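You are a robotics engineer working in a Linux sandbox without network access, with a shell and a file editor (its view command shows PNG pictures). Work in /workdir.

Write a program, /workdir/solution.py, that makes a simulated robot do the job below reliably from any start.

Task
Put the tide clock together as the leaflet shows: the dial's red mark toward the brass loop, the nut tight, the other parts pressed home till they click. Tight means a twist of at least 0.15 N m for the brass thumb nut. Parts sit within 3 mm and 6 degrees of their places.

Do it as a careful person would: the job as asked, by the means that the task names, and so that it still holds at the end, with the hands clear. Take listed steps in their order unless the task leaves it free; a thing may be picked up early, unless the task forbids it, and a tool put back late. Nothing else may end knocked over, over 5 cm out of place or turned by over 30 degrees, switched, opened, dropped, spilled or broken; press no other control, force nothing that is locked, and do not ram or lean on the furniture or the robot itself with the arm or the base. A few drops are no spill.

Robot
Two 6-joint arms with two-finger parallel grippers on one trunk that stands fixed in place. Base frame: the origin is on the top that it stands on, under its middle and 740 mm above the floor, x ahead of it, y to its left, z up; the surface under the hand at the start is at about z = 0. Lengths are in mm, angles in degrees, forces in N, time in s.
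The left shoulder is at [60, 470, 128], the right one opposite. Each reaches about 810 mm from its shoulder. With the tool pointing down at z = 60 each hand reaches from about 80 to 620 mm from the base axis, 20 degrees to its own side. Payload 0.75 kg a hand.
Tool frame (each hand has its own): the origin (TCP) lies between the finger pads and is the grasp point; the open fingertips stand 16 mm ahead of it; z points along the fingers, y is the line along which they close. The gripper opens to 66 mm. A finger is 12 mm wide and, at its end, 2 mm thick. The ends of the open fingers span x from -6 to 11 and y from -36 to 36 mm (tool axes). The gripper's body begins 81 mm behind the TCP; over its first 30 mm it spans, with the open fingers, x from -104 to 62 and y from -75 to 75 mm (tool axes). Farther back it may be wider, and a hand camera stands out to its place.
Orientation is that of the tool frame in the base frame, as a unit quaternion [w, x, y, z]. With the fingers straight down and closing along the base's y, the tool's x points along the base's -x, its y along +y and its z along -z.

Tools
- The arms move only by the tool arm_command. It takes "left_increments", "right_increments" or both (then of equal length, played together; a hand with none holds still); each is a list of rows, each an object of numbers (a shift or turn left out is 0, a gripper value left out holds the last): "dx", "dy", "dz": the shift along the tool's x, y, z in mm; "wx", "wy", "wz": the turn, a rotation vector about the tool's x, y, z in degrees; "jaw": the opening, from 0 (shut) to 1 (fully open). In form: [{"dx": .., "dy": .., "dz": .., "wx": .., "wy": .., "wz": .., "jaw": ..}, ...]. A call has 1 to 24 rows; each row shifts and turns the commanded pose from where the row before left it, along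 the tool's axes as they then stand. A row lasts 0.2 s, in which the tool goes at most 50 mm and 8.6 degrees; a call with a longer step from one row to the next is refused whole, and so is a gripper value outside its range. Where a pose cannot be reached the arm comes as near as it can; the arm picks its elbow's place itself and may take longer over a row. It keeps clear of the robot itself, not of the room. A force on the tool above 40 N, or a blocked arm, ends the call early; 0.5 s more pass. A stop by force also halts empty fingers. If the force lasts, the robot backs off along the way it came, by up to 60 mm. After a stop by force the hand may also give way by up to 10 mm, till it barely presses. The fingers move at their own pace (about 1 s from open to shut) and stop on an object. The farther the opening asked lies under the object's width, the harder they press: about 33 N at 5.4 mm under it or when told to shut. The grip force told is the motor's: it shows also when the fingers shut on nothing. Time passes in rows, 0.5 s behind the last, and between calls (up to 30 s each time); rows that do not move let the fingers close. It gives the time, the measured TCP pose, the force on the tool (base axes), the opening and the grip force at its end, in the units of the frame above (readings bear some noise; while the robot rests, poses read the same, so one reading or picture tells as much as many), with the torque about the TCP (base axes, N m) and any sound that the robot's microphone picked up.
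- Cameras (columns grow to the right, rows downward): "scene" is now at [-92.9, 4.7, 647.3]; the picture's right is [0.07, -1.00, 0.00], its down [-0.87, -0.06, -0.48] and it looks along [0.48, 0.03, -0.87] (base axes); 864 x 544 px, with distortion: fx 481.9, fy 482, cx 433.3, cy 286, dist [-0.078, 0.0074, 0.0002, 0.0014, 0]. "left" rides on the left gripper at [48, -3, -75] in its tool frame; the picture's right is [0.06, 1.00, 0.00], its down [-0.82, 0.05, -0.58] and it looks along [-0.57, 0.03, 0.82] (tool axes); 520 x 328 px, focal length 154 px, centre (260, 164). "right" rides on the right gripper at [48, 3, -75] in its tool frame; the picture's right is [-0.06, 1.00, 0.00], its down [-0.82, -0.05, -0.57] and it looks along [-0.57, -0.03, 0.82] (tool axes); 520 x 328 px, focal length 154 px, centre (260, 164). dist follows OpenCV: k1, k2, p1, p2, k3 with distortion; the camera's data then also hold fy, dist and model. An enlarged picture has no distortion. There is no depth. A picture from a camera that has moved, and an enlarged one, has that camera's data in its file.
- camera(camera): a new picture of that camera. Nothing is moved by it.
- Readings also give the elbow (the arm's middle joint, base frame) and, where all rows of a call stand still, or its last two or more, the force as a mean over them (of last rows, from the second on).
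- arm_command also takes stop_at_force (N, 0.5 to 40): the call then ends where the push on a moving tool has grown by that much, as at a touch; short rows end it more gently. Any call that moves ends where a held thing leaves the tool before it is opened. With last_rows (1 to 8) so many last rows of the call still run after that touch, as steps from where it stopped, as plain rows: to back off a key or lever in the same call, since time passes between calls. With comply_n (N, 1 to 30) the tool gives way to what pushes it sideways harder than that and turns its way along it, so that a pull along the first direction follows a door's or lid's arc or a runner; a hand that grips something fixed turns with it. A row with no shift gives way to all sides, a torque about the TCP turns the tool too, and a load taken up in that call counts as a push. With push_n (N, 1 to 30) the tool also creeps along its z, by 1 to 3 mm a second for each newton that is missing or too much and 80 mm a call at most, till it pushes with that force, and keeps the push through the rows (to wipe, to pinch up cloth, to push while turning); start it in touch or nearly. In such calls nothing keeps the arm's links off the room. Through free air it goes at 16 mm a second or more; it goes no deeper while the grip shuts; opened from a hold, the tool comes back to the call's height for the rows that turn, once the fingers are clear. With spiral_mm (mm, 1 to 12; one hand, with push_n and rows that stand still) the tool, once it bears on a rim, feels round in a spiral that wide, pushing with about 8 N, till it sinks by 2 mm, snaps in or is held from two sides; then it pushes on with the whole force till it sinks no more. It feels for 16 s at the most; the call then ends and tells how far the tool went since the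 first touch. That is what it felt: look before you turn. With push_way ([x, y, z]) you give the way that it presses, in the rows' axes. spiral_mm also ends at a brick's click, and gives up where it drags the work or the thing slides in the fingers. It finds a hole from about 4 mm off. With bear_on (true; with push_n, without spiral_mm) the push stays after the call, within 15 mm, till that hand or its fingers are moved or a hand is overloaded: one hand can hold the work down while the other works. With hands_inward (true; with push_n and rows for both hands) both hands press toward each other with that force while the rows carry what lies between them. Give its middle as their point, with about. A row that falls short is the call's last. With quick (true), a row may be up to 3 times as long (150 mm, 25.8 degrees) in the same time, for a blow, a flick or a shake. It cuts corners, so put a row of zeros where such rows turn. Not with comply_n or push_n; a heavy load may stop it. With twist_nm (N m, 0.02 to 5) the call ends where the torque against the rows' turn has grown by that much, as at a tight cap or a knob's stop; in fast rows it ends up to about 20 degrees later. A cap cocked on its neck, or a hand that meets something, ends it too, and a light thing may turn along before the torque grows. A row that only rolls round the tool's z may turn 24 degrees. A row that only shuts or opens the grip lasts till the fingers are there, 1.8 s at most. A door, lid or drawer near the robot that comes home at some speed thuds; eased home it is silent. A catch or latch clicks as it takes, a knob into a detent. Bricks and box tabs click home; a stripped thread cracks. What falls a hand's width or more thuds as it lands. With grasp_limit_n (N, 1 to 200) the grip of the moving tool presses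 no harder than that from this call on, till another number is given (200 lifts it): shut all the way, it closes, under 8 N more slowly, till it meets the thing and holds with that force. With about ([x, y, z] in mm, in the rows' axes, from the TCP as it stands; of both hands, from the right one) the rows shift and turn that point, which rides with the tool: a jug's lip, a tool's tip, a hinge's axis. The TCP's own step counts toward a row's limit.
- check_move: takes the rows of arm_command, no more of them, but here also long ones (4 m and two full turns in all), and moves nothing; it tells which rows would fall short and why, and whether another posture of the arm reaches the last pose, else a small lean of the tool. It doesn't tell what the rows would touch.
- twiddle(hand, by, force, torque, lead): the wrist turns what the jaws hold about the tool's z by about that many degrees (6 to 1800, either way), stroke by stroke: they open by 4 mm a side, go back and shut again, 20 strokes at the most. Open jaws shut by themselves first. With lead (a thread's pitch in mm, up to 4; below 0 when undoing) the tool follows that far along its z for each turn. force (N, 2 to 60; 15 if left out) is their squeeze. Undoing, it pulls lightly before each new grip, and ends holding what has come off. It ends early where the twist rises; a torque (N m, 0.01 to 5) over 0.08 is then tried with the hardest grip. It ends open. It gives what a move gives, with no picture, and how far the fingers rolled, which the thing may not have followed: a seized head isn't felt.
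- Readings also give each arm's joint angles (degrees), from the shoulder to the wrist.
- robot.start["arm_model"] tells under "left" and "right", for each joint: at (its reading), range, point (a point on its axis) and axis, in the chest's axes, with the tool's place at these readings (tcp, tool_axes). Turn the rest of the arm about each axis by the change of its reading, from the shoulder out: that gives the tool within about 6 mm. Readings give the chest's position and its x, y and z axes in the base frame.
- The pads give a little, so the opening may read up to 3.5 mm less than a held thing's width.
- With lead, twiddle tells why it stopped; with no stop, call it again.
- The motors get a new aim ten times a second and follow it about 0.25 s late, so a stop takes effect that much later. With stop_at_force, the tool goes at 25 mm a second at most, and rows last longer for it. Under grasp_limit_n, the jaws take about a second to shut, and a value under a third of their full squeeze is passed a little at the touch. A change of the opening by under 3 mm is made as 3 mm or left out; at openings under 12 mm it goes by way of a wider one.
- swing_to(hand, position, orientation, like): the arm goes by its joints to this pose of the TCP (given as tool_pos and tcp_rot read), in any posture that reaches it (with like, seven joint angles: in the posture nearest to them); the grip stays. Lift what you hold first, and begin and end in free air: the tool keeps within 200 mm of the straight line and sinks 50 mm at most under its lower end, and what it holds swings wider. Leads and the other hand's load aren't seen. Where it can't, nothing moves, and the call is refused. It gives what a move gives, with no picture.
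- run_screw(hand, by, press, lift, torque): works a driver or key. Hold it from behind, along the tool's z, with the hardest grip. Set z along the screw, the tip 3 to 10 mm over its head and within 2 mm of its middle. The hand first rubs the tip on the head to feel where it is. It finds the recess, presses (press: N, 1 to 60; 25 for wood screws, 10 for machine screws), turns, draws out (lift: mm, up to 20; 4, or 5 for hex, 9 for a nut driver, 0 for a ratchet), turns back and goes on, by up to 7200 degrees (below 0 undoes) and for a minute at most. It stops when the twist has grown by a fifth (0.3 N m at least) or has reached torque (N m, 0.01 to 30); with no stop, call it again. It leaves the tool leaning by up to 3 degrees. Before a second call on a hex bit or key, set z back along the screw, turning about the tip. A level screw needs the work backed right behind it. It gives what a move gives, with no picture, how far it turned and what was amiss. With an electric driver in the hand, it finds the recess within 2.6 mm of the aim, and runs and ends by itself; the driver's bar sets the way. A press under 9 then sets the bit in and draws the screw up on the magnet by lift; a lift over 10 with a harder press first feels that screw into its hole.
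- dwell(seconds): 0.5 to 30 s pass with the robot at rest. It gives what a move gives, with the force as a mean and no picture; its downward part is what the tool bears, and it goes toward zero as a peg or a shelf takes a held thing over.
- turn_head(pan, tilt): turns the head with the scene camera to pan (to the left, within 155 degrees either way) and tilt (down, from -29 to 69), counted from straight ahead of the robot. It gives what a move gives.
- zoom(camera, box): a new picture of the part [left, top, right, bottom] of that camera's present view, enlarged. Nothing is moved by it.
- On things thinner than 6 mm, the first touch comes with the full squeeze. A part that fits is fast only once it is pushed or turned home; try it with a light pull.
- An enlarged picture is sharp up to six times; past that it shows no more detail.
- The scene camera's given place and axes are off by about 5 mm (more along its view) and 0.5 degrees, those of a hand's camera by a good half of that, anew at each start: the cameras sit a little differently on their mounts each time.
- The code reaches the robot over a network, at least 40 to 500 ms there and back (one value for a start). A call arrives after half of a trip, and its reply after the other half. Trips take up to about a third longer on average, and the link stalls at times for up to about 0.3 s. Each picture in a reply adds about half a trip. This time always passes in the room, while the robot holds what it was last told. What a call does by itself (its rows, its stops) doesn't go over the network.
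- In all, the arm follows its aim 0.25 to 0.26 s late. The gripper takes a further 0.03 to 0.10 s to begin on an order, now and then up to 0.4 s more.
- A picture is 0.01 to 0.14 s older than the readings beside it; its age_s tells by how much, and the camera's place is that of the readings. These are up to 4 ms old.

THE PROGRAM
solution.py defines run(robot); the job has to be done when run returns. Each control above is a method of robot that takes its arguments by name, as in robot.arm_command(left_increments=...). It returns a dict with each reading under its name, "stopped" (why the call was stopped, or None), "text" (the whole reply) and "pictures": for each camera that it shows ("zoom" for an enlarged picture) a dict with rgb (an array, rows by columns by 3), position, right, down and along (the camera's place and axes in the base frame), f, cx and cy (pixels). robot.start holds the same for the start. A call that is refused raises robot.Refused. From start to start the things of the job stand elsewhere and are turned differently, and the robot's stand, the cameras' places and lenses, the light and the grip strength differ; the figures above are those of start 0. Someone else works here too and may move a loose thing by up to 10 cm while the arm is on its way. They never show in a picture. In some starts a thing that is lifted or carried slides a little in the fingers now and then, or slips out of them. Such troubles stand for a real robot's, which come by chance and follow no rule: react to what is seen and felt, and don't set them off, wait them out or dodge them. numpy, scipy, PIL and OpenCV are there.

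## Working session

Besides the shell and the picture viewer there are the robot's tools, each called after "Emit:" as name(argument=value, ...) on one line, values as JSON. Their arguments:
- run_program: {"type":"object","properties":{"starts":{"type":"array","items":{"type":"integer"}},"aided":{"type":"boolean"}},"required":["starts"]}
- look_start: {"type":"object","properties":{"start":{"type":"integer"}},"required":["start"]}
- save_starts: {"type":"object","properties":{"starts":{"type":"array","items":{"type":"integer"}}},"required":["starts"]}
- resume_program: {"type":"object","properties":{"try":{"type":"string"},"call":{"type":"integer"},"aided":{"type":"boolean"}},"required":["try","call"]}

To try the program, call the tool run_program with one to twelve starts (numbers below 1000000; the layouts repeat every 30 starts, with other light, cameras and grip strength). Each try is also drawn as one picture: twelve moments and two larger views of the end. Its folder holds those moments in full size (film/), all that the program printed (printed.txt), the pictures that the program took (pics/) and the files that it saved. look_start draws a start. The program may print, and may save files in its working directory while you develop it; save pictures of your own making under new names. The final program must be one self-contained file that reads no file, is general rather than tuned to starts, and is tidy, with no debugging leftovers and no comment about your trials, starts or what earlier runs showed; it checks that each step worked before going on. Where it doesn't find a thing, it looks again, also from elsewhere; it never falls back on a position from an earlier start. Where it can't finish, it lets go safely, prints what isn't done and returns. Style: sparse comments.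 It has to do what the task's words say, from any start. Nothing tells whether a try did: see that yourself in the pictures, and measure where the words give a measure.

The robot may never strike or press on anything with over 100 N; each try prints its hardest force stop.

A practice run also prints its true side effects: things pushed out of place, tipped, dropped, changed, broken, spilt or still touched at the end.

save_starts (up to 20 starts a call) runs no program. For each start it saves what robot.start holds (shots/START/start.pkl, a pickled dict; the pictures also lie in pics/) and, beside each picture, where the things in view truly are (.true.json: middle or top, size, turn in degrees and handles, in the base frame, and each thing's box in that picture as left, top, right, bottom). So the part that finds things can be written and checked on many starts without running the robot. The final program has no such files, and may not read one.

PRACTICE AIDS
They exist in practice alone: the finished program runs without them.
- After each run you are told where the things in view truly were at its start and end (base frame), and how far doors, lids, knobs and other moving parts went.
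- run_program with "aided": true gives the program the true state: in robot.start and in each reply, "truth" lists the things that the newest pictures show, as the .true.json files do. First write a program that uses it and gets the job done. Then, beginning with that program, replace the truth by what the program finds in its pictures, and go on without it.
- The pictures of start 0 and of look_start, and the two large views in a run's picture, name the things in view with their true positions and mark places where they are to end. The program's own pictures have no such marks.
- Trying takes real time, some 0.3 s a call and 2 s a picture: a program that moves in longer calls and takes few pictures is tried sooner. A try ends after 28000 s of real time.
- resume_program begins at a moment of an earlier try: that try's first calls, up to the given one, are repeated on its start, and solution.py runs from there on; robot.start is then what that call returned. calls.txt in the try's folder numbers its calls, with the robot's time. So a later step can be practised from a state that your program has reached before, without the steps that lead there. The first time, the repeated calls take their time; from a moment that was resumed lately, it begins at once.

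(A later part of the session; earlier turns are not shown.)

```bash
cd /workdir && sed -n 420,480p src/i_job.py && cat src/h_bench.py
```

```text
            part.fast = True
        elif not ready or part.presses == 2:
            part.presses = 0
            self.bring(part)
        elif part is self.nut:
            self.fasten_nut()
        else:
            part.presses += 1
            self.press(part)

    def prepare(self):
        self.park(*self.arms)
        for arm in self.arms:
            arm.eye.find_fingers()
        self.turn_head(self.PANS[0])
        for part in (self.case, self.dial, self.rim, self.movement, self.cell, self.hand, self.nut):
            self.survey(self.scene, self.table, part)

    def assemble(self):
        while not self.rim.fast:
            part = next(part for part in self.parts[1:] if not part.fast)
            part.tries += 1
            if part.tries > 16:
                raise Failure(f"the {part.name} could not be fitted")
            try:
                self.advance(part)
            except (Trouble, ValueError, cv2.error) as trouble:
                print(f"{part.name}: {trouble}")
            if part.fast:
                self.link.clicks = 0
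            if self.dial.fast:
                self.case.close()

    def leave(self):
        """Frees and parks the hands, and tells how the job stands."""
        for _ in range(3):
            try:
                self.recover()
                self.park(*self.arms)
                break
            except Trouble as trouble:
                print(trouble)
        undone = [part.name for part in self.parts[1:] if not (part.fast and self.placed(part))]
        print("Not done: " + ", ".join(undone) if undone else "The clock is together.")


def run(robot):
    job = Job(robot)
    try:
        job.prepare()
        job.assemble()
    except (Trouble, Failure) as trouble:
        print(trouble)
    job.leave()


# ---------------------------------------------------------------- looking

Miss = namedtuple("Miss", "aside height tilt yaw")


class Bench:
    """The robot and the kit, and what is known of where everything is."""
    PARK = {"left": (260, 360, 280), "right": (200, -300, 280)}
    PANS, TILT = (8, 36, -20), 62

    def __init__(self, robot):
        self.link, self.belief = Link(robot), Belief()
        self.arms = self.left, self.right = [Arm(self.link, self.belief, side) for side in ("left", "right")]
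        for arm in self.arms:
            arm.eye, arm.gauged = Eye(self.link, self.belief, arm.side, arm), False
        self.scene, self.pan, self.table = Eye(self.link, self.belief, "scene"), None, None
        self.parts = [kind(self.belief) for kind in (Case, Cell, Movement, Dial, Nut, Hand, Rim)]
        self.case, self.cell, self.movement, self.dial, self.nut, self.hand, self.rim = self.parts

    def held(self, arm):
        return next((part for part in self.parts if part.parent is arm), None)

    def seat(self, part):
        T = self.case.T @ frame(part.seat)
        if part in (self.dial, self.nut, self.hand):
            T[:2, 3] = self.movement.T[:2, 3]
        return T

    def miss(self, part):
        T = inv(self.seat(part)) @ part.T
        tilt = np.degrees(np.arcsin(abs(T[2, 0]))) if part is self.cell else tilt_of(T)
        yaw = wrap(np.degrees(np.arctan2(T[1, 0], T[0, 0])), part.period) if part.period else 0.0
        return Miss(np.hypot(*T[:2, 3]), T[2, 3], tilt, yaw)

    def placed(self, part):
        """Whether a part lies on its seat, or is ready to be made fast there."""
        miss = self.miss(part)
        return part.known and miss.aside < 2.5 and abs(miss.height) < part.rest + 2 and miss.tilt < 5 and abs(miss.yaw) < 3.5

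    def in_case(self, part):
        return np.linalg.norm((part.T - self.case.T)[:2, 3]) < 85

    def rise(self, arm, z=95.0):
        if arm.T[2, 3] < z - 10:
            arm.go(arm.within_reach(raised(arm.T, z - arm.T[2, 3])))

    def fly(self, arm, goal):
        """Goes over the things on the table to goal, or as near to it as the arm reaches."""
        self.rise(arm)
        arm.go(arm.within_reach(goal))

    def park(self, *arms):
        for arm in arms:
            if not self.held(arm) and np.linalg.norm(arm.T[:3, 3] - self.PARK[arm.side]) > 40:
                self.rise(arm, 120)
                arm.go(down(self.PARK[arm.side], 0))
                if arm.opening < arm.JAW - 3:
                    arm.jaws(arm.JAW)

    def masked(self, eye, view):
        for arm in self.arms:
            if view and eye.arm in (None, arm):
                opening = self.held(arm).width if self.held(arm) else arm.opening
                for hull in [apply(arm.T, P) for P in finger_hulls(opening)] + ([] if eye.arm else arm.hulls()):
                    view.blank(hull)
        return view

    def others(self, part):
        return [(other.shape, other.T) for other in self.parts if other is not part and other.known]

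    def ground(self, P, part):
        """The height of what lies under the points P, apart from part."""
        return np.max([np.zeros(len(P))] + [shape.top(apply(inv(T), P)) + T[2, 3] for shape, T in self.others(part)], axis=0)

    def resting(self, part, xy, yaw):
        """The pose in which a part would lie at xy, on the table or on other parts."""
        T = frame((*xy, part.foot), yaw=yaw)
        if part.handled and np.linalg.norm(xy - self.seat(part)[:2, 3]) < 4:
            return frame((*xy, self.seat(part)[2, 3] + part.rest), yaw=yaw)
        P = apply(T, part.sole)
        heights = self.ground(P, part)
        if part is self.case or not heights.any():
            return T
        plane = np.c_[P[:, :2] - xy, np.ones(len(P))]
        a, b, c = linprog((0, 0, 1), -plane, -heights, bounds=[(-0.6, 0.6), (-0.6, 0.6), (None, None)]).x
        return nudged(T, np.r_[0, 0, c, np.arctan(b), -np.arctan(a), 0])

    def lay(self, part, T, xy, yaw):
        """Takes a part to lie at about T: flat on the table, or, if it was lost, in any way and riding on the case."""
        yaw, part.known = yaw if part.period or tilt_of(T) > 50 else 0.01, True
        if part.handled:
            part.put(inv(self.case.T) @ T, spread(xy, 3, 6, yaw), self.case)
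        else:
            part.put(frame((*T[:2, 3], part.foot), yaw=yaw_of(T)), spread(xy, 0.15, 0.05, yaw))

    def measure(self, eye, view, part):
        """Fits a part in a view, searching as widely as its pose is in doubt."""
        view.T = eye.T
        cov, others, starts = self.belief.doubt(part, eye), self.others(part), [part.T]
        size, way = np.linalg.eigh(cov[3:, 3:])
        slide = cov[0, 0] + cov[1, 1]
        for k in (2, 1):
            sigma = np.sqrt(size[k])
            span = min(2.5 * sigma, np.pi)
            n = min(int(span * part.radius / 2.5), 70 // len(starts), 70 if sigma > 0.3 else 4)
            nudge = cov[:, 3:] @ way[:, k] / size[k]
            starts = [nudged(T, i * nudge * span / (n + 0.5)) for T in starts for i in range(-n, n + 1)]
            slide -= (n > 0) * size[k] * nudge[:2] @ nudge[:2]
        reach = max(3 * np.sqrt(max(slide, 0)), 2.5)
        tries = search(view, part.shape, [part.T], reach, others)[:1] if reach > 2.5 else [part.T]
        if len(starts) > 1:
            tries += search(view, part.shape, starts, reach, others)[:3]
        if cov[2, 2] > 2 and eye.arm:
            tries += [nudged(part.T, cov[2] * k / np.sqrt(cov[2, 2])) for k in (-2, -1.3, -0.6, 0.6, 1.3)]
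        fits = [fit(view, part.shape, T, part.T, cov, others) for T in tries]
        for found in fits:
            found.merit -= 0.3 * self.belief.surprise(part, eye, found)
        return max(fits, key=lambda found: found.merit)

    def match(self, eye, view, part, slips=()):
        """Learns a part's pose from a view, if need be with one of the slips; gives the fit, or None."""
        before, options = self.belief.P, []
        for slip in (np.zeros(6), *slips):
            self.belief.P = before.copy()
            part.shake(slip, PINCH)
            found = self.measure(eye, view, part)
            options.append((found.merit - 2 * slip.any() - np.count_nonzero(slip), self.belief.P, found))
            if options[0][2].support > 0.88:
                break
        _, self.belief.P, found = max(options, key=lambda option: option[0])
        turned = self.belief.doubt(part, eye)[5, 5] > 0.3 and part.period
        if (found.support < 0.5 or len(found.met) < 20 or found.share(part.mark, unseen=not turned) < 0.25
                or self.belief.surprise(part, eye, found) > 40):
            self.belief.P = before
            return None
        self.belief.learn(part, eye, found)
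        return found

    def look(self, eye, part, *also, slips=()):
        """Looks at a part, and at others in the same picture."""
        margin = (10 if slips else 6) + 2 * np.sqrt(np.trace(self.belief.doubt(part, eye)[:3, :3]))
        view = self.masked(eye, eye.zoom(part.hull(), margin))
        found = view and self.match(eye, view, part, slips)
        for other in also if found else ():
            self.match(eye, view, other)
        return found

    def find(self, eye, part, *also):
        """Like look, but allows that the part has been pushed a little, or that the case has turned."""
        before, body = self.belief.P.copy(), self.case if part.fast else part
        shakes = [np.zeros(6), spread(5, 3, 4, 6) if body.parent else spread(6, 0, 0, 6)]
        for sigma in shakes + [spread(0, 0, 0, 100)] * (body is self.case):
            body.shake(sigma)
            found = self.look(eye, part, *also)
            if found:
                return found
        self.belief.P = before
        return None

    def find_case(self, eye):
        """Finds the case, by the dial once that is on."""
        if self.dial.fast:
            return self.find(eye, self.dial, self.case)
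        return self.find(eye, self.case, *[self.movement] * self.movement.fast)

    def turn_head(self, pan):
        if pan != self.pan:
            self.link("turn_head", pan=pan, tilt=self.TILT)
            self.pan = pan
        self.table = Map(self.masked(self.scene, self.scene.picture()))

    def places(self, table, part):
        """Where the colours of a view suggest a part."""
        taken = [other.points() for other in self.parts if other.known and not other.parent]
        for xy in table.candidates(part.rings, taken):
            ray = ((z, table.point(xy, part.level + z)[:2]) for z in range(40, -1, -4))
            yield next(at for z, at in ray if self.resting(part, at, 0)[2, 3] > z + part.foot - 2)

    def inspect(self, eye, part, xy):
        """Searches round xy for a part; gives how well it matches, and its pose."""
        step = 150 / part.radius
        self.lay(part, self.resting(part, xy, 0), 10, 1)
        reach = 12 + np.sqrt(np.trace(self.belief.doubt(part, eye)[:2, :2]))
        view = self.masked(eye, eye.zoom(part.hull(), reach))
        if not view:
            return 0.0, None
        ways, matches = [[self.resting(part, xy, yaw) for yaw in np.arange(0, part.period or 1, step)]], []
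        for turn in part.tumbles if part.handled else ():
            p = np.r_[xy, np.median(self.ground(apply(frame((*xy, 0)), part.sole), part))]
            ways.append([frame(p, yaw=yaw) @ part.lying(rot(np.radians(turn))) for yaw in np.arange(0, 360, step)])
        for starts in ways:
            self.lay(part, search(view, part.shape, starts, reach, self.others(part))[0], 3, step)
            found = self.measure(eye, view, part)
            matches.append((min(found.support, 0.25 + found.share(part.mark)) * min(len(found.met) / 50, 1), found.T))
        return max(matches, key=lambda match: match[0])

    def survey(self, eye, table, part):
        """Looks for a part all over the table, and for a small one also in the case."""
        part.known, best = False, (0.6, None)
        seat = [self.seat(part)[:2, 3]] if part.handled else []
        grid = [self.case.T[:2, 3] + xy for xy in product(range(-60, 61, 30), repeat=2) if 0 < np.hypot(*xy) < 70]
        for places in (list(self.places(table, part)) + seat, grid if part.handled and part.radius < 60 else []):
            for xy in places if best[1] is None else ():
                best = max(best, self.inspect(eye, part, xy), key=lambda match: match[0])
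                if best[0] > 0.8:
                    break
        if best[1] is not None:
            self.lay(part, best[1], 10, 2)
        part.known = best[1] is not None and bool(self.look(eye, part))
        return part.known

    def viewpoints(self):
        """One view of the table after another, first from the head and then from the hands."""
        for pan in self.PANS:
            self.turn_head(pan)
            yield self.scene, self.table
        self.turn_head(self.PANS[0])
        for arm, places in zip(self.arms, ([(170, 130), (310, 230), (330, 430)], [(170, -130), (300, -130)])):
            if self.case.known:
                places.insert(0, self.case.T[:2, 3] + 35 * unit(arm.shoulder[:2, 3] - self.case.T[:2, 3]))
            for xy in places if not any(map(self.held, self.arms)) else ():
                self.fly(arm, arm.hover((*xy, 150)))
                yield arm.eye, Map(self.masked(arm.eye, arm.eye.picture()))
            self.park(arm)

    def locate(self, part):
        if part.known and (self.find_case(self.scene) if part is self.case else self.find(self.scene, part)):
            return
        axis = part.T[:3, 2]
        if not any(self.survey(eye, table, part) for eye, table in self.viewpoints()):
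            raise Trouble(f"the {part.name} can't be found")
        if part is self.nut and part.T[:3, 2] @ axis < -0.5:
            part.turn_over()
        self.park(*self.arms)

    def gauge(self, arm):
        """Learns an arm's errors by looking at one thing in several postures."""
        part = self.rim if arm is self.right and self.rim.known and not self.rim.parent else self.case
        centre = part.T[:3, 3] * (1, 1, 0)
        way = (arm.shoulder[:3, 3] - centre) * (1, 1, 0)
        near = max(np.linalg.norm(way) - 520, 0)
        for twist, back, z in ((-30, 35, 130), (70, 30, 110), (-130, 15, 105)):
            self.fly(arm, arm.hover(centre + unit(way) * max(back, near) + Z * z, twist))
            if not (self.find_case(arm.eye) if part is self.case else self.find(arm.eye, part)):
                part.known = False
                raise Trouble(f"the {part.name} isn't where it was")
        arm.gauged = True
```

```bash
cd /workdir && cat src/g_eye.py && cat dbg.py inj.py e2.py s2.sh
```

```text
class Head:
    """The scene camera's place as it is told."""

    def __init__(self, belief, T):
        self.belief, self.T = belief, T

    def jacobian(self, origin):
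        return np.zeros((6, len(self.belief.P)))


class Eye(Body):
    """A camera, on the head or on an arm."""

    def __init__(self, link, belief, name, arm=None):
        self.link, self.name, self.arm = link, name, arm
        self.whole = View(link.start["pictures"][name])
        if arm:
            super().__init__(belief, inv(arm.told) @ self.whole.T, spread(2.5, 3.5, 0.3, 0.3), arm)
        else:
            super().__init__(belief, frame(), spread(5, 6, 0.6, 0.6), Head(belief, self.whole.T))

    def picture(self):
        pic = self.link("camera", camera=self.name)["pictures"][self.name]
        if not self.arm:
            self.parent.T = camera_pose(pic)
        return View(pic, self.T)

    def zoom(self, P, margin):
        """An enlarged picture of the points P, or None if they are out of sight."""
        self.whole.T = self.T
        P = P[apply(inv(self.T), P)[:, 2] > 25]
        if not len(P):
            return None
        uv, size = self.whole.project(P), np.array([self.whole.w, self.whole.h])
        pad = margin * self.whole.scale(P.mean(0))
        lo, hi = np.maximum(uv.min(0) - pad, 0), np.minimum(uv.max(0) + pad, size)
        if (hi - lo).min() < 4:
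            return None
        half = size / 2 * np.clip(((hi - lo) / size).max(), 1 / 6, 1)
        middle = np.clip((lo + hi) / 2, half, size - half)
        box = [float(v) for v in (*(middle - half), *(middle + half))]
        pic = self.link("zoom", camera=self.name, box=box)["pictures"]["zoom"]
        return View(pic, self.T)

    def find_fingers(self):
        """Learns from the open fingers where the camera truly sits on the hand."""
        arm, shape = self.arm, finger_shape(self.arm.opening)
        view = self.zoom(apply(arm.T, [(0, -36, 16), (0, 36, 16), (14, 0, -15), (-12, 0, -15)]), 10)
        found = fit(view, shape, arm.T, arm.T, self.belief.doubt(arm, self), radii=(6, 4, 3, 2, 1.4, 1, 0.6))
        if found.support > 0.6:
            self.belief.learn(arm, self, found)
        return found.support > 0.6


# ---------------------------------------------------------------- the parts

TIP, PINCH = np.array([3.0, 0, 15.8]), np.array([0, 0, 10.0])


def pointing(p, yaw, lean=0.0):
    """The tool with its fingertips at p; lean tips the wrist toward the tool's +x."""
    return down(np.add(p, Z * 5 * abs(np.sin(np.radians(lean)))), yaw) @ frame(R=rot(-Y * np.radians(lean))) @ frame(-TIP)


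class Part(Body):
    """A part of the clock.

    rings: how it shows on the Map, at the height level; mark: the kind of edge that tells it from other things;
    width and pinches: across the fingers, and where their tips hold it; gap: how much wider they open to let go;
    period: the turn that maps it onto itself (0 if round); seat: its place in the case;
    gates: heights over the seat, each just above where it could catch;
    rest: where it lies before it is made fast, and slack: how much higher it may seem to lie;
    droop and wobble: how it hangs in the fingers, and how much that varies along and about the tool's axes;
    tumbles: the turns in which it may come to lie after a fall, and middle: where it is taken hold of then.
    """
    foot, gap, carry, twist, period, mark, clicks, tumbles = 0.0, 12.0, 72.0, 0.0, 360, ANY, True, ()
    yaws, leans, droop, wobble, slack = (0, 180), (0, 10, -10, 18, -18), 0.0, sigmas(0.3, 0.1, 0.3, 0.5, 1, 0.5), 1.4

    def __init__(self, belief):
        super().__init__(belief, frame(), spread(1, 1, 1, 1))
        self.known = self.handled = self.fast = False
        self.tries, self.presses, self.fumbles = 0, 0, []
        grid = np.mgrid[-90:91:3, -90:91:3, :1].reshape(3, -1).T
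        self.sole = grid[np.isfinite(self.shape.top(grid))]
        self.cloud = np.vstack([self.shape.samples(np.array([9.0, 9, 500]))[0], self.sole])

    @property
    def fallen(self):
        return bool(self.tumbles) and tilt_of(self.T) > 50

    def points(self):
        return apply(self.T, self.cloud)

    def lying(self, R):
        """The pose with the turn R in which it touches the table, its middle over the origin."""
        return frame((*(-R @ self.middle)[:2], -(self.cloud @ R[2]).min()), R)

    def hull(self):
        a = np.linspace(0, 2 * np.pi, 16, endpoint=False)
        return apply(self.T, [(self.radius * np.cos(t), self.radius * np.sin(t), z - self.foot)
                              for t in a for z in (0, self.height)])

    def aloft(self, T):
        return raised(T, max(self.carry - apply(T, self.cloud)[:, 2].min(), 0))

    def hinge(self):
        """The level axis about which a fallen part is turned toward upright."""
        return unit(np.cross(self.T[:3, 2], Z)) if tilt_of(self.T) < 165 else self.T[:3, 0]

    def grips(self):
        """The ways to hold it: a cost, and the tool's pose in the part's frame."""
        if self.fallen:
            (x, y, _), p = self.hinge(), apply(self.T, self.middle)
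            p[2], across = max(p[2], 7.5) - 3, np.degrees(np.arctan2(-x, y))
            return [((lean / 48) ** 2, inv(self.T) @ pointing(p, across + yaw, lean) @ frame(4 * Z))
                    for yaw in (0, 180) for lean in (0, 20, -20, 48, -36)]
        return [((lean / 12) ** 2 + self.hiding(yaw), frame(yaw=yaw) @ pointing(pinch, 0, lean))
                for yaw in self.yaws for pinch in self.pinches for lean in self.leans]

    def hiding(self, yaw):
        return 0.0

    def stance(self, righting):
        """The pose, at the origin, in which it is set down; a fallen part is turned that far toward upright."""
        if self.fallen:
            return self.lying(rot(self.hinge() * np.radians(righting)) @ self.T[:3, :3])
        return frame(Z * self.foot, yaw=yaw_of(self.T))

    def turns(self):
        """The turns of the part that are as good as one another on its seat."""
        return [frame(yaw=yaw) for yaw in range(0, 360, self.period or 20)]


class Case(Part):
    name, shape, mark = "case", case_shape(), GOLD
    rings, level = [("warm", 0, 80, 1), ("warm", 105, 125, -1)], 22
    radius, height = 115, 41

    def close(self):
        """From now on the dial hides what is inside."""
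        self.shape, self.rings, self.level = case_shape(bare=False), [("edge", 76, 86, 1), ("blue", 20, 66, 0.3)], 38


class Cell(Part):
    name, shape, mark = "cell", cell_shape(), GOLD
    rings, level = [("blue", 0, 9, 0.8), ("warm", 8, 26, 0.06), ("blue", 27, 36, -0.4)], 8
    radius, height, foot, width, pinches, gap = 27, 14, 7.0, 13.6, [(0, 0, -4)], 6
    seat, gates, rest, top = (0, 50.5, 19.6), (13,), 6.5, 6.8

    def turns(self):
        """Rolled a little, so that the hand leans away from the case's wall."""
        return [frame(R=rot(X * np.radians(angle))) for angle in (10, 18)]


class Movement(Part):
    name, shape, mark, period, yaws = "movement", movement_shape(), GOLD, 90, (0, 90, 180, 270)
    rings, level = [("dark", 8, 25, 1), ("dark", 46, 56, -1), ("warm", 0, 30, 0.03)], 10
    radius, height, width, pinches = 38, 47, 53.5, [(0, 0, 5)]
    seat, gates, rest, top = (0, 0, 11.4), (9,), 0.8, 17
    tumbles, middle = [90 * X, 133 * X], Z * 8.5


class Pointer(Part):
    """A part that is held by a round hub, best with its mark in sight between the fingers."""
    yaws = (50, 70, 90, 110, 130, 230, 250, 270, 290, 310)

    def hiding(self, yaw):
        return (wrap(yaw - 90, 180) / 25) ** 2


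class Dial(Pointer):
    name, shape, mark, clicks = "dial", dial_shape(), RED, False
    rings, level = [("blue", 20, 66, 0.3), ("warm", 0, 10, 0.7), ("blue", 80, 95, -0.5)], 8
    radius, height, width, pinches = 73, 12, 23.7, [(0, 0, 5)]
    seat, gates, rest = (0, 0, 28.8), (32, 22.5), 0


class Nut(Part):
    name, shape, clicks, period, yaws, leans = "nut", nut_shape(), False, 0, range(0, 360, 20), (0,)
    rings, level = [("brass", 0, 13, 0.5), ("odd", 0, 16, 0.6), ("odd", 23, 30, -1), ("blue", 0, 25, -0.15)], 5
    radius, height, width, pinches = 14, 8, 27, [(-2, 0, 1.5)]
    seat, gates, rest, pitch, twist = (0, 0, 41.1), (19, 10), 7.4, 1.25, -150
    tumbles, middle, threaded = [90 * X], Z * 3.75, False

    def turn_over(self):
        """Its two faces look alike, but only one takes the thread."""
        self.local = self.local @ frame(2 * self.middle, rot(X * np.pi))


class Hand(Pointer):
    name, shape, mark = "hand", hand_shape(), RED
    rings, level = [("red", 0, 8, 1), ("red", 10, 40, 0.04), ("red", 14, 22, -0.8)], 6
    radius, height, width, pinches = 59, 12, 14.9, [(0, 0, 3)]
    seat, gates, rest, top = (0, 0, 50.3), (10,), 1, 11.4
    tumbles, middle = [90 * Y, -90 * Y, 180 * Y], Z * 7.5


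class Rim(Part):
    name, shape, mark, period, yaws = "rim", rim_shape(), BLUE, 0, range(0, 360, 20)
    rings, level = [("blue", 76, 86, 1), ("blue", 30, 62, -0.6)], 10
    radius, height, width, pinches, gap, carry = 86, 18, 12, [(0, 80, 7), (0, -80, 7)], 8, 84
    seat, gates, rest, top = (0, 0, 36), (8,), 1, 18
    droop, wobble, slack = 3.7, sigmas(0.4, 0.15, 1.2, 1.5, 1.2, 1.5), 2.8
import pickle,time,builtins,sys
LOG=open('log.txt','w') if 'OFFLINE' not in globals() else sys.stdout
def print(*a): builtins.print(*a,file=LOG,flush=True)
np.set_printoptions(precision=2,suppress=True,linewidth=200)
NAMES=dict(case='tide clock case',dial='tide dial',cell='clock cell',movement='clock movement',nut='brass thumb nut',hand='red clock hand',rim='blue clock rim')
def true_pose(things,name):
    t=[t for t in things or [] if t['name']==NAMES[name]]
    if not t: return None
    t=t[0]; T=frame((t['centre'][0],t['centre'][1],t['foot_top_z'][0]),yaw=t['yaw'])
    return T@frame((0,{'case':-15,'hand':-19}.get(name,0),0))
def six(d): return '[%s | %s]'%(' '.join('%.1f'%v for v in d[:3]),' '.join('%.1f'%v for v in np.degrees(d[3:])))
class D: opts=[]; inmatch=False; pic=0; count=0; n=0; truth=None; t=0; job=None; draw=True
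REC=[]
def _measure(self,eye,view,part,_m=Bench.measure):
    D.last=found=_m(self,eye,view,part); found.off=offset(found.T,part.T); found.chi=self.belief.surprise(part,eye,found) if len(found.met) else 0
    D.opts.append(found)
    if not D.inmatch: report(self,eye,view,part,found,found.support>.6,'probe')
    return found
def _match(self,eye,view,part,slips=(),_m=Bench.match):
    D.opts=[]; D.inmatch=True
    rec=dict(call=D.pic,eye=eye.name,camT=eye.T,tool=eye.arm.T if eye.arm else None,holder=part.parent.T if isinstance(part.parent,Arm) else None,mask=cv2.imencode('.png',view.mask)[1],part=part.name,closed=self.dial.fast,T=part.T,cov=self.belief.doubt(part,eye),
             others=[(o.name,o.T) for o in self.parts if o is not part and o.known],slips=bool(slips),truth=[t for t in D.truth or [] if t['name']==NAMES[part.name]])
    got=_m(self,eye,view,part,slips); D.inmatch=False
    found=got or max(D.opts,key=lambda f:f.merit)
    report(self,eye,view,part,found,bool(got),'slip%d'%D.opts.index(found) if D.opts.index(found) else '')
    rec.update(n=D.count,found=found.T,support=found.support,good=bool(got)); REC.append(rec)
    return got
def report(self,eye,view,part,found,good,note):
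    D.count+=1
    tr=[t for t in D.truth or [] if t['name']==NAMES[part.name]]
    print('    look',D.count,eye.name,part.name,'sup %.2f mark %.2f n %d chi %.0f'%(found.support,found.share(part.mark,-1),len(found.met),found.chi),six(found.off),'at',np.round(found.T[:3,3],1),'%.1f tilt %.0f'%(yaw_of(found.T),tilt_of(found.T)),note,'' if good else 'BAD',
          *(['TRUE',np.round(true_pose(tr,part.name)[:3,3]),tr[0]['yaw'],tr[0]['tilt']] if tr else []))
    if D.draw:
        im=view.rgb.astype(np.uint8).copy(); im[view.mask>0]=im[view.mask>0]*.8+[0,40,40]
        P,uv,n,k=view.outline(part.shape,found.T,self.others(part))
        if len(P):
            d,w=view.edges(uv,n,k,max(2,0.6*view.scale(found.T[:3,3])))
            for p,dd,ww in zip(uv,d,w): cv2.circle(im,(int(round(p[0]*16)),int(round(p[1]*16))),18,(0,255,0) if ww>.15 and abs(dd)<1.5 else (255,0,255),-1,cv2.LINE_AA,4)
        cv2.putText(im,'%d %s %.2f'%(D.count,part.name,found.support),(4,16),0,.55,(255,255,0) if good else (255,0,0),2)
        cv2.imwrite('L%03d.jpg'%D.count,im[...,::-1],[cv2.IMWRITE_JPEG_QUALITY,80])
Bench.measure=_measure; Bench.match=_match
KNOWN=('stops so far','time_s','left_','right_','chest','head pan','left joints','right joints')
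def extra(r): return ' / '.join(l for l in r['text'].split('\n') if l and not l.startswith(KNOWN))
def _call(self,control,_c=Link.__call__,**kw):
    o=_c(self,control,**kw); D.n+=1; D.t=o.get('time_s',D.t)
    if control in('zoom','camera'): D.truth=o.get('truth'); D.pic=D.n
    if (control not in('zoom','camera') or 'heard' in o['text']) and extra(o): print('    >>',D.n,control,extra(o)[:300])
    return o
Link.__call__=_call
def trace(cls,*names):
    for name in names:
        def f(self,*a,_f=getattr(cls,name),_n=name,**k):
            print('  ##',_n,*[getattr(x,'name',getattr(x,'side','')) for x in a],'call',D.n,'t %.0f'%D.t)
            return _f(self,*a,**k)
        setattr(cls,name,f)
trace(Bench,'survey','gauge','locate')
SKIP=('link','belief','chain','whole','shape','cloud','sole','table')
def save(J,tag):
    objs=J.belief.members+[J.scene.parent]; nm={id(m):i for i,m in enumerate(objs)}
    st=[{k:(('ref',nm[id(v)]) if id(v) in nm else v) for k,v in m.__dict__.items() if k not in SKIP} for m in objs]
    pickle.dump((J.link.start,J.belief.P,st,D.n,J.pan,J.link.clicks),open('ck_%s.pkl'%tag,'wb')); print('CHECKPOINT',tag,'call',D.n)
def restore(robot,path,cls):
    start,P,st,D.n,pan,clicks=pickle.load(open(path,'rb'))
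    class R:
        Refused=robot.Refused
        def __getattr__(s,k): return getattr(robot,k)
    r=R(); r.start=start; J=cls(r); J.belief.P=P; J.pan=pan; J.link.clicks=clicks; objs=J.belief.members+[J.scene.parent]
    for m,d in zip(objs,st):
        for k,v in d.items():
            if k not in SKIP: setattr(m,k,objs[v[1]] if isinstance(v,tuple) and v[:1]==('ref',) else v)
    if J.dial.fast: J.case.close()
    J.link('dwell',seconds=0.5)
    return J
trace(Job,'pick','set_down','insert','press','release','withdraw','screw','stroke','take_nut','fasten_nut','bring','approach','align')
def _advance(self,part,_f=Job.advance):
    D.job=self; pickle.dump(REC,open('rec.pkl','wb')); print('=====',part.name,part.tries); save(self,'%s%d'%(part.name,part.tries)); _f(self,part)
    if part.fast: print('  DONE',part.name,'miss',np.array(self.miss(part)),'call',D.n,'t %.0f'%D.t,'real %.0f'%(time.time()-T0))
Job.advance=_advance; T0=time.time()
def _plan(self,part,start,targets,clear,_f=Planner.plan):
    p=_f(self,part,start,targets,clear)
    print('    plan',part.name,np.round(start[:2,3]),'->',np.round(targets[0][:2,3]),'cost %.1f'%p.cost,*([p.arm.side,'lean %.0f %.0f'%(180-tilt_of(start@p.grip),180-tilt_of(p.target@p.grip)),'twists',[round(p.arm.sense*np.degrees(p.arm.joints(T@p.grip)[5])) for T in (start,raised(p.target,clear))],'span %.0f'%p.arm.span(raised(p.target,clear)@p.grip)] if p.arm else []))
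    return p
Planner.plan=_plan
def _step(self,goal,tip=np.eye(4),load=0.0,_f=Arm.step):
    _f(self,goal,tip,load); print('      step',D.n,self.side[0],six(offset(self.T@tip,goal)),'z %.1f'%(self.T@tip)[2,3],'F',self.force,*(['load',load] if load else []))
Arm.step=_step
def _roll(self,a,_f=Arm.roll):
    _f(self,a); print('      roll',D.n,'%.0f twist %.0f tq %.3f'%(a,self.twist,self.roll_torque),'F',self.force,'z %.1f w %.1f'%(self.T[2,3],self.opening))
Arm.roll=_roll
def _grasp(self,arm,part,T,_f=Job.grasp):
    try: _f(self,arm,part,T)
    finally: print('    grasp',part.name,arm.opening,six(offset(arm.T,T)))
Job.grasp=_grasp
def _regard(self,arm,part,_f=Job.regard):
    b=part.local; r=_f(self,arm,part); print('    held',r,six(offset(part.local,b)),'w',arm.opening); return r
Job.regard=_regard

def _leave(self,_f=Job.leave):
    _f(self); pickle.dump(REC,open('rec.pkl','wb'))
    for p in self.parts[1:]: print('  FINAL',p.name,p.fast,np.array(self.miss(p)))
    print('  FINAL calls',D.n,'t %.0f'%D.t,'real %.0f'%(time.time()-T0)); builtins.print('undone',[p.name for p in self.parts[1:] if not (p.fast and self.placed(p))])
Job.leave=_leave
class Abort(Exception): pass
def _locate(self,part,_f=Bench.locate):
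    try: _f(self,part)
    except Trouble as t:
        D.lost=getattr(D,'lost',0)+1
        if D.lost>=2: raise Abort(str(t))
        raise
Bench.locate=_locate
def run(robot):
    job=Job(robot)
    try: job.prepare(); job.assemble()
    except (Trouble,Failure,Abort) as t: print(t)
    finally: pickle.dump(REC,open('rec.pkl','wb'))
    job.leave()
class I: rng=None; left=None; count={}; FIRST,LATER=0.75,0.3; aim=None
def _rows(self,path,_f=Arm.rows): I.aim=self.aim; return _f(self,path)
Arm.rows=_rows
def _pick(self,arm,part,G,_f=Job.pick):
    I.left=None; fallen=part.fallen; _f(self,arm,part,G)
    if I.rng is None: I.rng=np.random.default_rng(int(time.time()*1000)%2**31)
    if not fallen and I.rng.random()<(I.LATER if I.count.get(part.name) else I.FIRST):
        I.left=I.rng.uniform(0,50+np.linalg.norm(part.T[:2,3]-self.seat(part)[:2,3])+25); I.part=part
Job.pick=_pick
def _send(self,rows,_f=Arm.send):
    if I.left is not None and I.part.parent is self and 'jaw' not in rows[0] and len(rows)>3:
        for k,r in enumerate(rows[:22]):
            I.left-=np.linalg.norm([r['dx'],r['dy'],r['dz']])
            if I.left<0:
                I.left=None; I.count[I.part.name]=I.count.get(I.part.name,0)+1
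                rows=[dict(r) for r in rows[:k+3]]; rows[k]['jaw']=min((I.part.width+5)/66,1)
                T=self.chain.forward(I.aim)[0]
                for r in rows: T=T@frame((r['dx'],r['dy'],r['dz']),rot(np.radians([r['wx'],r['wy'],r['wz']])))
                self.aim=self.chain.inverse(T,I.aim); _f(self,rows); self.jaws(0)
                raise Trouble('INJECTED drop at %s'%np.round(I.part.T[:3,3]))
        else: pass
    _f(self,rows)
Arm.send=_send
for _n in('lower','release'):
    def _g(self,*a,_f=getattr(Job,_n),**k): I.left=None; return _f(self,*a,**k)
    setattr(Job,_n,_g)
def run(robot):
    J=restore(robot,'/workdir/runs/033_start49/ck_nut.pkl',Job)
    for a in J.arms: a.aim=a.q
    J.nut.known=False; J.nut.handled=True
    try: J.assemble()
    except (Trouble,Failure,Abort) as t: print(t)
    J.leave()
#!/bin/bash
# very short summary
for d in "$@"; do echo "--- $d"; grep -E "^[a-zA-Z]|  DONE|>>|## (set_down|press|fasten|gauge)|plan .*cost" $d/log.txt | grep -v CHECKPOINT | cut -c1-150; echo "BAD looks: $(grep -c BAD $d/log.txt)"; done
```

```bash
cd /workdir && ls runs | tail -5 && grep -n -E "^=====|^[a-z]+:|## |plan " runs/034_start49/log.txt | head -80; 
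```

```text
033_start46
033_start47
033_start48
033_start49
034_start49
1:===== nut 1
3:  ## locate nut call 257 t 339
4:  ## survey scene  nut call 258 t 339
8:  ## locate case call 260 t 339
11:  ## bring nut call 261 t 339
12:    plan nut [340. 256.] -> [400.  12.] cost 2.6 left lean 1 0 twists [3, -124] span 591
13:  ## pick left nut  call 261 t 339
30:  ## insert left nut call 281 t 364
31:  ## approach left nut call 281 t 364
293:  ## screw left call 538 t 678
294:nut: the nut slides over the thread, so it is upside down
295:===== nut 2
297:  ## set_down left nut  call 539 t 679
319:  ## locate nut call 569 t 722
320:  ## survey scene  nut call 570 t 722
324:  ## locate case call 572 t 722
327:  ## bring nut call 573 t 722
328:    plan nut [234.  39.] -> [205.  -4.] cost 1.6 left lean 36 48 twists [-98, -116] span 446
329:  ## pick left nut  call 573 t 722
353:nut: the fingers don't get round the nut
354:===== dial 1
356:  ## locate case call 605 t 770
359:  ## locate dial call 606 t 770
362:===== nut 3
364:  ## locate case call 608 t 770
367:  ## bring nut call 609 t 770
368:    plan nut [235.  39.] -> [205.  -4.] cost 5.6 left lean 36 48 twists [-98, -116] span 446
369:    plan nut [235.  39.] -> [165.  34.] cost 5.6 left lean 36 48 twists [-98, -123] span 412
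370:    plan nut [235.  39.] -> [255. -16.] cost 5.6 left lean 36 48 twists [-98, -111] span 460
371:    plan nut [235.  39.] -> [240.  34.] cost 5.6 left lean 36 48 twists [-98, -117] span 360
372:    plan nut [235.  39.] -> [217. -54.] cost 5.6 left lean 36 48 twists [-98, -113] span 550
373:    plan nut [235.  39.] -> [142.  79.] cost 5.6 left lean 36 48 twists [-98, -127] span 317
374:  ## pick left nut  call 609 t 770
387:  ## set_down left nut  call 626 t 794
395:===== dial 2
397:  ## locate case call 643 t 824
400:  ## locate dial call 644 t 824
403:===== nut 4
405:  ## locate nut call 646 t 824
406:  ## survey scene  nut call 647 t 824
410:  ## locate case call 649 t 824
413:  ## bring nut call 650 t 824
414:    plan nut [204.   2.] -> [222.   0.] cost 47.2 right lean 48 36 twists [-124, -59] span 540
415:    plan nut [204.   2.] -> [165.  38.] cost 48.1 left lean 48 36 twists [130, -116] span 329
416:    plan nut [204.   2.] -> [215.  50.] cost 48.1 left lean 48 36 twists [130, -104] span 337
417:    plan nut [204.   2.] -> [260. -35.] cost 48.5 right lean 48 36 twists [-124, -38] span 580
418:    plan nut [204.   2.] -> [142.  83.] cost 48.1 left lean 48 36 twists [130, -105] span 281
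419:    plan nut [204.   2.] -> [262.  68.] cost 48.1 left lean 48 36 twists [130, -97] span 347
420:  ## pick right nut  call 650 t 824
421:  ## gauge right call 650 t 824
436:  ## set_down right nut  call 672 t 861
444:===== dial 3
446:  ## locate case call 689 t 891
449:  ## locate dial call 690 t 891
452:===== nut 5
454:  ## locate nut call 692 t 891
455:  ## survey scene  nut call 693 t 891
459:  ## locate case call 695 t 891
462:  ## bring nut call 696 t 891
463:    plan nut [222.   0.] -> [398.  10.] cost 2.6 left lean 1 0 twists [8, -124] span 591
464:  ## pick left nut  call 696 t 891
484:  ## insert left nut call 719 t 922
485:  ## approach left nut call 719 t 922
513:  ## screw left call 746 t 955
514:  ## stroke left  call 746 t 955
516:  ## release left nut call 748 t 959
517:  ## take_nut left call 750 t 961
533:  ## stroke left  call 764 t 978
535:  ## release left nut call 766 t 982
536:  ## take_nut left call 768 t 985
554:  ## stroke left  call 784 t 1004
556:  ## release left nut call 786 t 1008
557:  ## take_nut left call 788 t 1010
567:  ## stroke left  call 796 t 1020
569:  ## release left nut call 798 t 1024
570:  ## take_nut left call 800 t 1026
579:  ## stroke left  call 807 t 1034
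581:  ## release left nut call 809 t 1039
582:  ## take_nut left call 811 t 1041
598:  ## stroke left  call 825 t 1058
```

```bash
cd /workdir && cat src/a_geom.py src/e_belief.py src/d_wmap.py
```

```text
"""Puts the tide clock together: cell, movement, dial, nut, hand, rim."""
from collections import namedtuple
from itertools import product

import cv2
import numpy as np
from scipy.optimize import linprog
from scipy.spatial.transform import Rotation

X, Y, Z = np.eye(3)


def rot(v):
    return cv2.Rodrigues(np.asarray(v, float))[0]


def rotvec(R):
    return Rotation.from_matrix(R).as_rotvec()


def frame(p=(0, 0, 0), R=None, yaw=0.0):
    T = np.eye(4)
    T[:3, :3] = rot(Z * np.radians(yaw)) if R is None else R
    T[:3, 3] = p
    return T


def inv(T):
    return frame(-T[:3, :3].T @ T[:3, 3], T[:3, :3].T)


def apply(T, P):
    return np.asarray(P, float) @ T[:3, :3].T + T[:3, 3]


def nudged(T, d):
    """T shifted by d[:3] and turned by d[3:] about its own origin, in base axes."""
    return frame(T[:3, 3] + d[:3], rot(d[3:]) @ T[:3, :3])


def offset(A, B):
    """The nudge that takes B to A."""
    return np.r_[A[:3, 3] - B[:3, 3], rotvec(A[:3, :3] @ B[:3, :3].T)]


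def down(p, yaw):
    """The tool at p with its fingers straight down."""
    return frame(p, yaw=yaw) @ np.diag([-1.0, 1, -1, 1])


def raised(T, dz):
    return frame(T[:3, 3] + Z * dz, T[:3, :3])


def yaw_of(T):
    return np.degrees(np.arctan2(T[1, 0] - T[0, 1], T[0, 0] + T[1, 1]))


def tilt_of(T):
    return np.degrees(np.arccos(np.clip(T[2, 2], -1, 1)))


def wrap(angle, period=360.0):
    return (angle + period / 2) % period - period / 2


def unit(v):
    return v / np.maximum(np.linalg.norm(v, axis=-1, keepdims=True), 1e-12)


def sigmas(x=0.0, y=0.0, z=0.0, rx=0.0, ry=0.0, rz=0.0):
    return np.r_[x, y, z, np.radians([rx, ry, rz])]


def spread(xy, z, tilt, yaw):
    return sigmas(xy, xy, z, tilt, tilt, yaw)



# ---------------------------------------------------------------- what is where

def about(p, origin):
    """Turns a nudge about p into the same nudge about origin."""
    M = np.eye(6)
    M[:3, 3:] = np.cross(np.eye(3), origin - p).T
    return M


class Belief:
    """One Kalman filter for the arms' errors, the cameras' places and the parts' poses."""

    def __init__(self):
        self.P, self.members = np.zeros((0, 0)), []

    def enrol(self, member, n):
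        self.members.append(member)
        self.P = np.pad(self.P, (0, n))
        return slice(len(self.P) - n, len(self.P))

    def loosen(self, slot, sigma, keep=1.0):
        self.P[slot] *= keep
        self.P[:, slot] *= keep
        self.P[slot, slot] += np.diag(np.square(sigma))

    def between(self, body, camera):
        origin = body.T[:3, 3]
        return body.jacobian(origin) - camera.jacobian(origin)

    def doubt(self, body, camera):
        H = self.between(body, camera)
        return H @ self.P @ H.T

    def weigh(self, body, camera, found):
        A = found.rows
        H, y = A @ self.between(body, camera), found.values + A @ offset(found.T, body.T)
        S = H @ self.P @ H.T + np.eye(len(A)) + (A * spread(0.1, 0.2, 0.08, 0.08) ** 2) @ A.T
        return H, y, np.linalg.inv(S)

    def surprise(self, body, camera, found):
        _, y, W = self.weigh(body, camera, found)
        return y @ W @ y

    def learn(self, body, camera, found):
        H, y, W = self.weigh(body, camera, found)
        gain = self.P @ H.T @ W
        self.P -= gain @ H @ self.P
        self.P = (self.P + self.P.T) / 2
        change = gain @ y
        for member in self.members:
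            member.correct(change[member.slot])


class Body:
    """A part or a camera. It rides on its parent, if it has one."""

    def __init__(self, belief, T, sigma, parent=None):
        self.belief, self.slot = belief, belief.enrol(self, 6)
        self.put(T, sigma, parent)

    def put(self, local, sigma, parent=None):
        self.local, self.parent = local, parent
        self.belief.loosen(self.slot, sigma, keep=0.0)

    def correct(self, d):
        self.local = nudged(self.local, d)

    def shake(self, sigma, pivot=None):
        """Allows that it has moved on its parent, turning about pivot or about its own origin."""
        M = np.eye(6) if pivot is None else about(pivot, self.local[:3, 3])
        self.belief.P[self.slot, self.slot] += (M * np.square(sigma)) @ M.T

    @property
    def T(self):
        return self.parent.T @ self.local if self.parent else self.local

    def jacobian(self, origin):
        J = self.parent.jacobian(origin) if self.parent else np.zeros((6, len(self.belief.P)))
        R = self.parent.T[:3, :3] if self.parent else np.eye(3)
        J[:, self.slot] = about(self.T[:3, 3], origin) @ np.kron(np.eye(2), R)
        return J


class Map:
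    """A view laid flat on the table: its colours beside the table's, and the room between things."""
    CELL, LEVEL = 2.5, 6.0
    CORNER, SIZE = np.array([-60.0, -480.0]), (272, 456)

    def __init__(self, view):
        self.eye = view.T[:3, 3]
        self.xy = self.CORNER + self.CELL * np.stack(np.indices(self.SIZE), -1)
        points = np.concatenate([self.xy, np.full((*self.SIZE, 1), self.LEVEL)], -1)
        uv = view.project(points).clip(-5000, 5000).astype(np.float32)
        self.seen = view.free(uv.reshape(-1, 2)).reshape(self.SIZE) & (apply(inv(view.T), points)[..., 2] > 20)
        rgb = cv2.remap(view.smooth, uv, None, cv2.INTER_LINEAR)
        lg = np.log(rgb + 8)
        middle = self.seen & (np.abs(self.xy - (240, 50)) < (200, 400)).all(-1)
        lg -= np.median(lg[middle], axis=0) if middle.any() else 0
        r, g, b = np.moveaxis(lg, -1, 0)
        light, tint = lg.mean(-1), lg.std(-1)
        slope = np.hypot(cv2.Sobel(light, cv2.CV_32F, 1, 0), cv2.Sobel(light, cv2.CV_32F, 0, 1)) / 8
        self.colours = {name: np.clip(v, 0, 1) * self.seen for name, v in dict(
            blue=(b - r - 0.2) / 0.2, warm=(r - b - 0.25) / 0.2, dark=(-light - 0.45) / 0.3,
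            red=np.minimum(r - g - 0.3, r + b - 2 * g - 0.1) / 0.2,
            brass=np.maximum((r - b - 0.25) / 0.2, (rgb[..., :2].min(-1) - 235) / 10),
            edge=np.maximum(b - r - 0.2, r - b - 0.25) / 0.2,
            odd=np.maximum.reduce([(tint - 0.07) / 0.05, (slope - 0.05) / 0.04, (-light - 0.7) / 0.2])).items()}

    def cells(self, P):
        """The cells in which the points P show."""
        flat = self.eye + (P - self.eye) * (self.eye[2] - self.LEVEL) / (self.eye[2] - P[..., 2:])
        return np.round((flat[..., :2] - self.CORNER) / self.CELL).astype(np.int32).clip(0, np.subtract(self.SIZE, 1))

    def point(self, xy, z):
        """The point at height z that shows at xy."""
        return self.eye + (np.r_[xy, self.LEVEL] - self.eye) * (self.eye[2] - z) / (self.eye[2] - self.LEVEL)

    def cover(self, P):
        """The cells that the convex hull of the points P hides, with a small border."""
        mask = np.zeros(self.SIZE, np.uint8)
        cv2.fillConvexPoly(mask, cv2.convexHull(self.cells(P)[:, ::-1].copy()), 1)
        return cv2.dilate(mask, np.ones((7, 7), np.uint8)) > 0

    def ring(self, colour, r_in, r_out):
        n = int(r_out / self.CELL) + 1
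        r = self.CELL * np.hypot(*np.mgrid[-n:n + 1, -n:n + 1])
        kernel = ((r >= r_in) & (r <= r_out)).astype(np.float32)
        return cv2.filter2D(self.colours[colour], -1, kernel / kernel.sum(), borderType=cv2.BORDER_CONSTANT)

    def candidates(self, rings, taken=()):
        """The places that best match rings of (colour, r_in, r_out, share); a share below 0 speaks against."""
        score = np.ones(self.SIZE, np.float32)
        for colour, r_in, r_out, share in rings:
            amount = np.minimum(self.ring(colour, r_in, r_out) / abs(share), 1)
            score *= amount if share > 0 else 1 - amount
        for P in taken:
            score[self.cover(P)] *= 0.25
        score, places = cv2.GaussianBlur(score, (0, 0), 1.2), []
        while len(places) < 5 and score.max() > 0.08:
            places.append(self.xy[np.unravel_index(np.argmax(score), self.SIZE)])
            score[np.linalg.norm(self.xy - places[-1], axis=-1) < max(25, 0.6 * rings[0][2])] = 0
        return places

    def room(self, own=None):
        """For each cell, the distance to the nearest thing other than the one with the points own."""
        free = self.seen & (self.colours["odd"] < 0.5)
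        if own is not None:
            free |= self.cover(own)
        return cv2.distanceTransform(free.astype(np.uint8), cv2.DIST_L2, 5) * self.CELL
```

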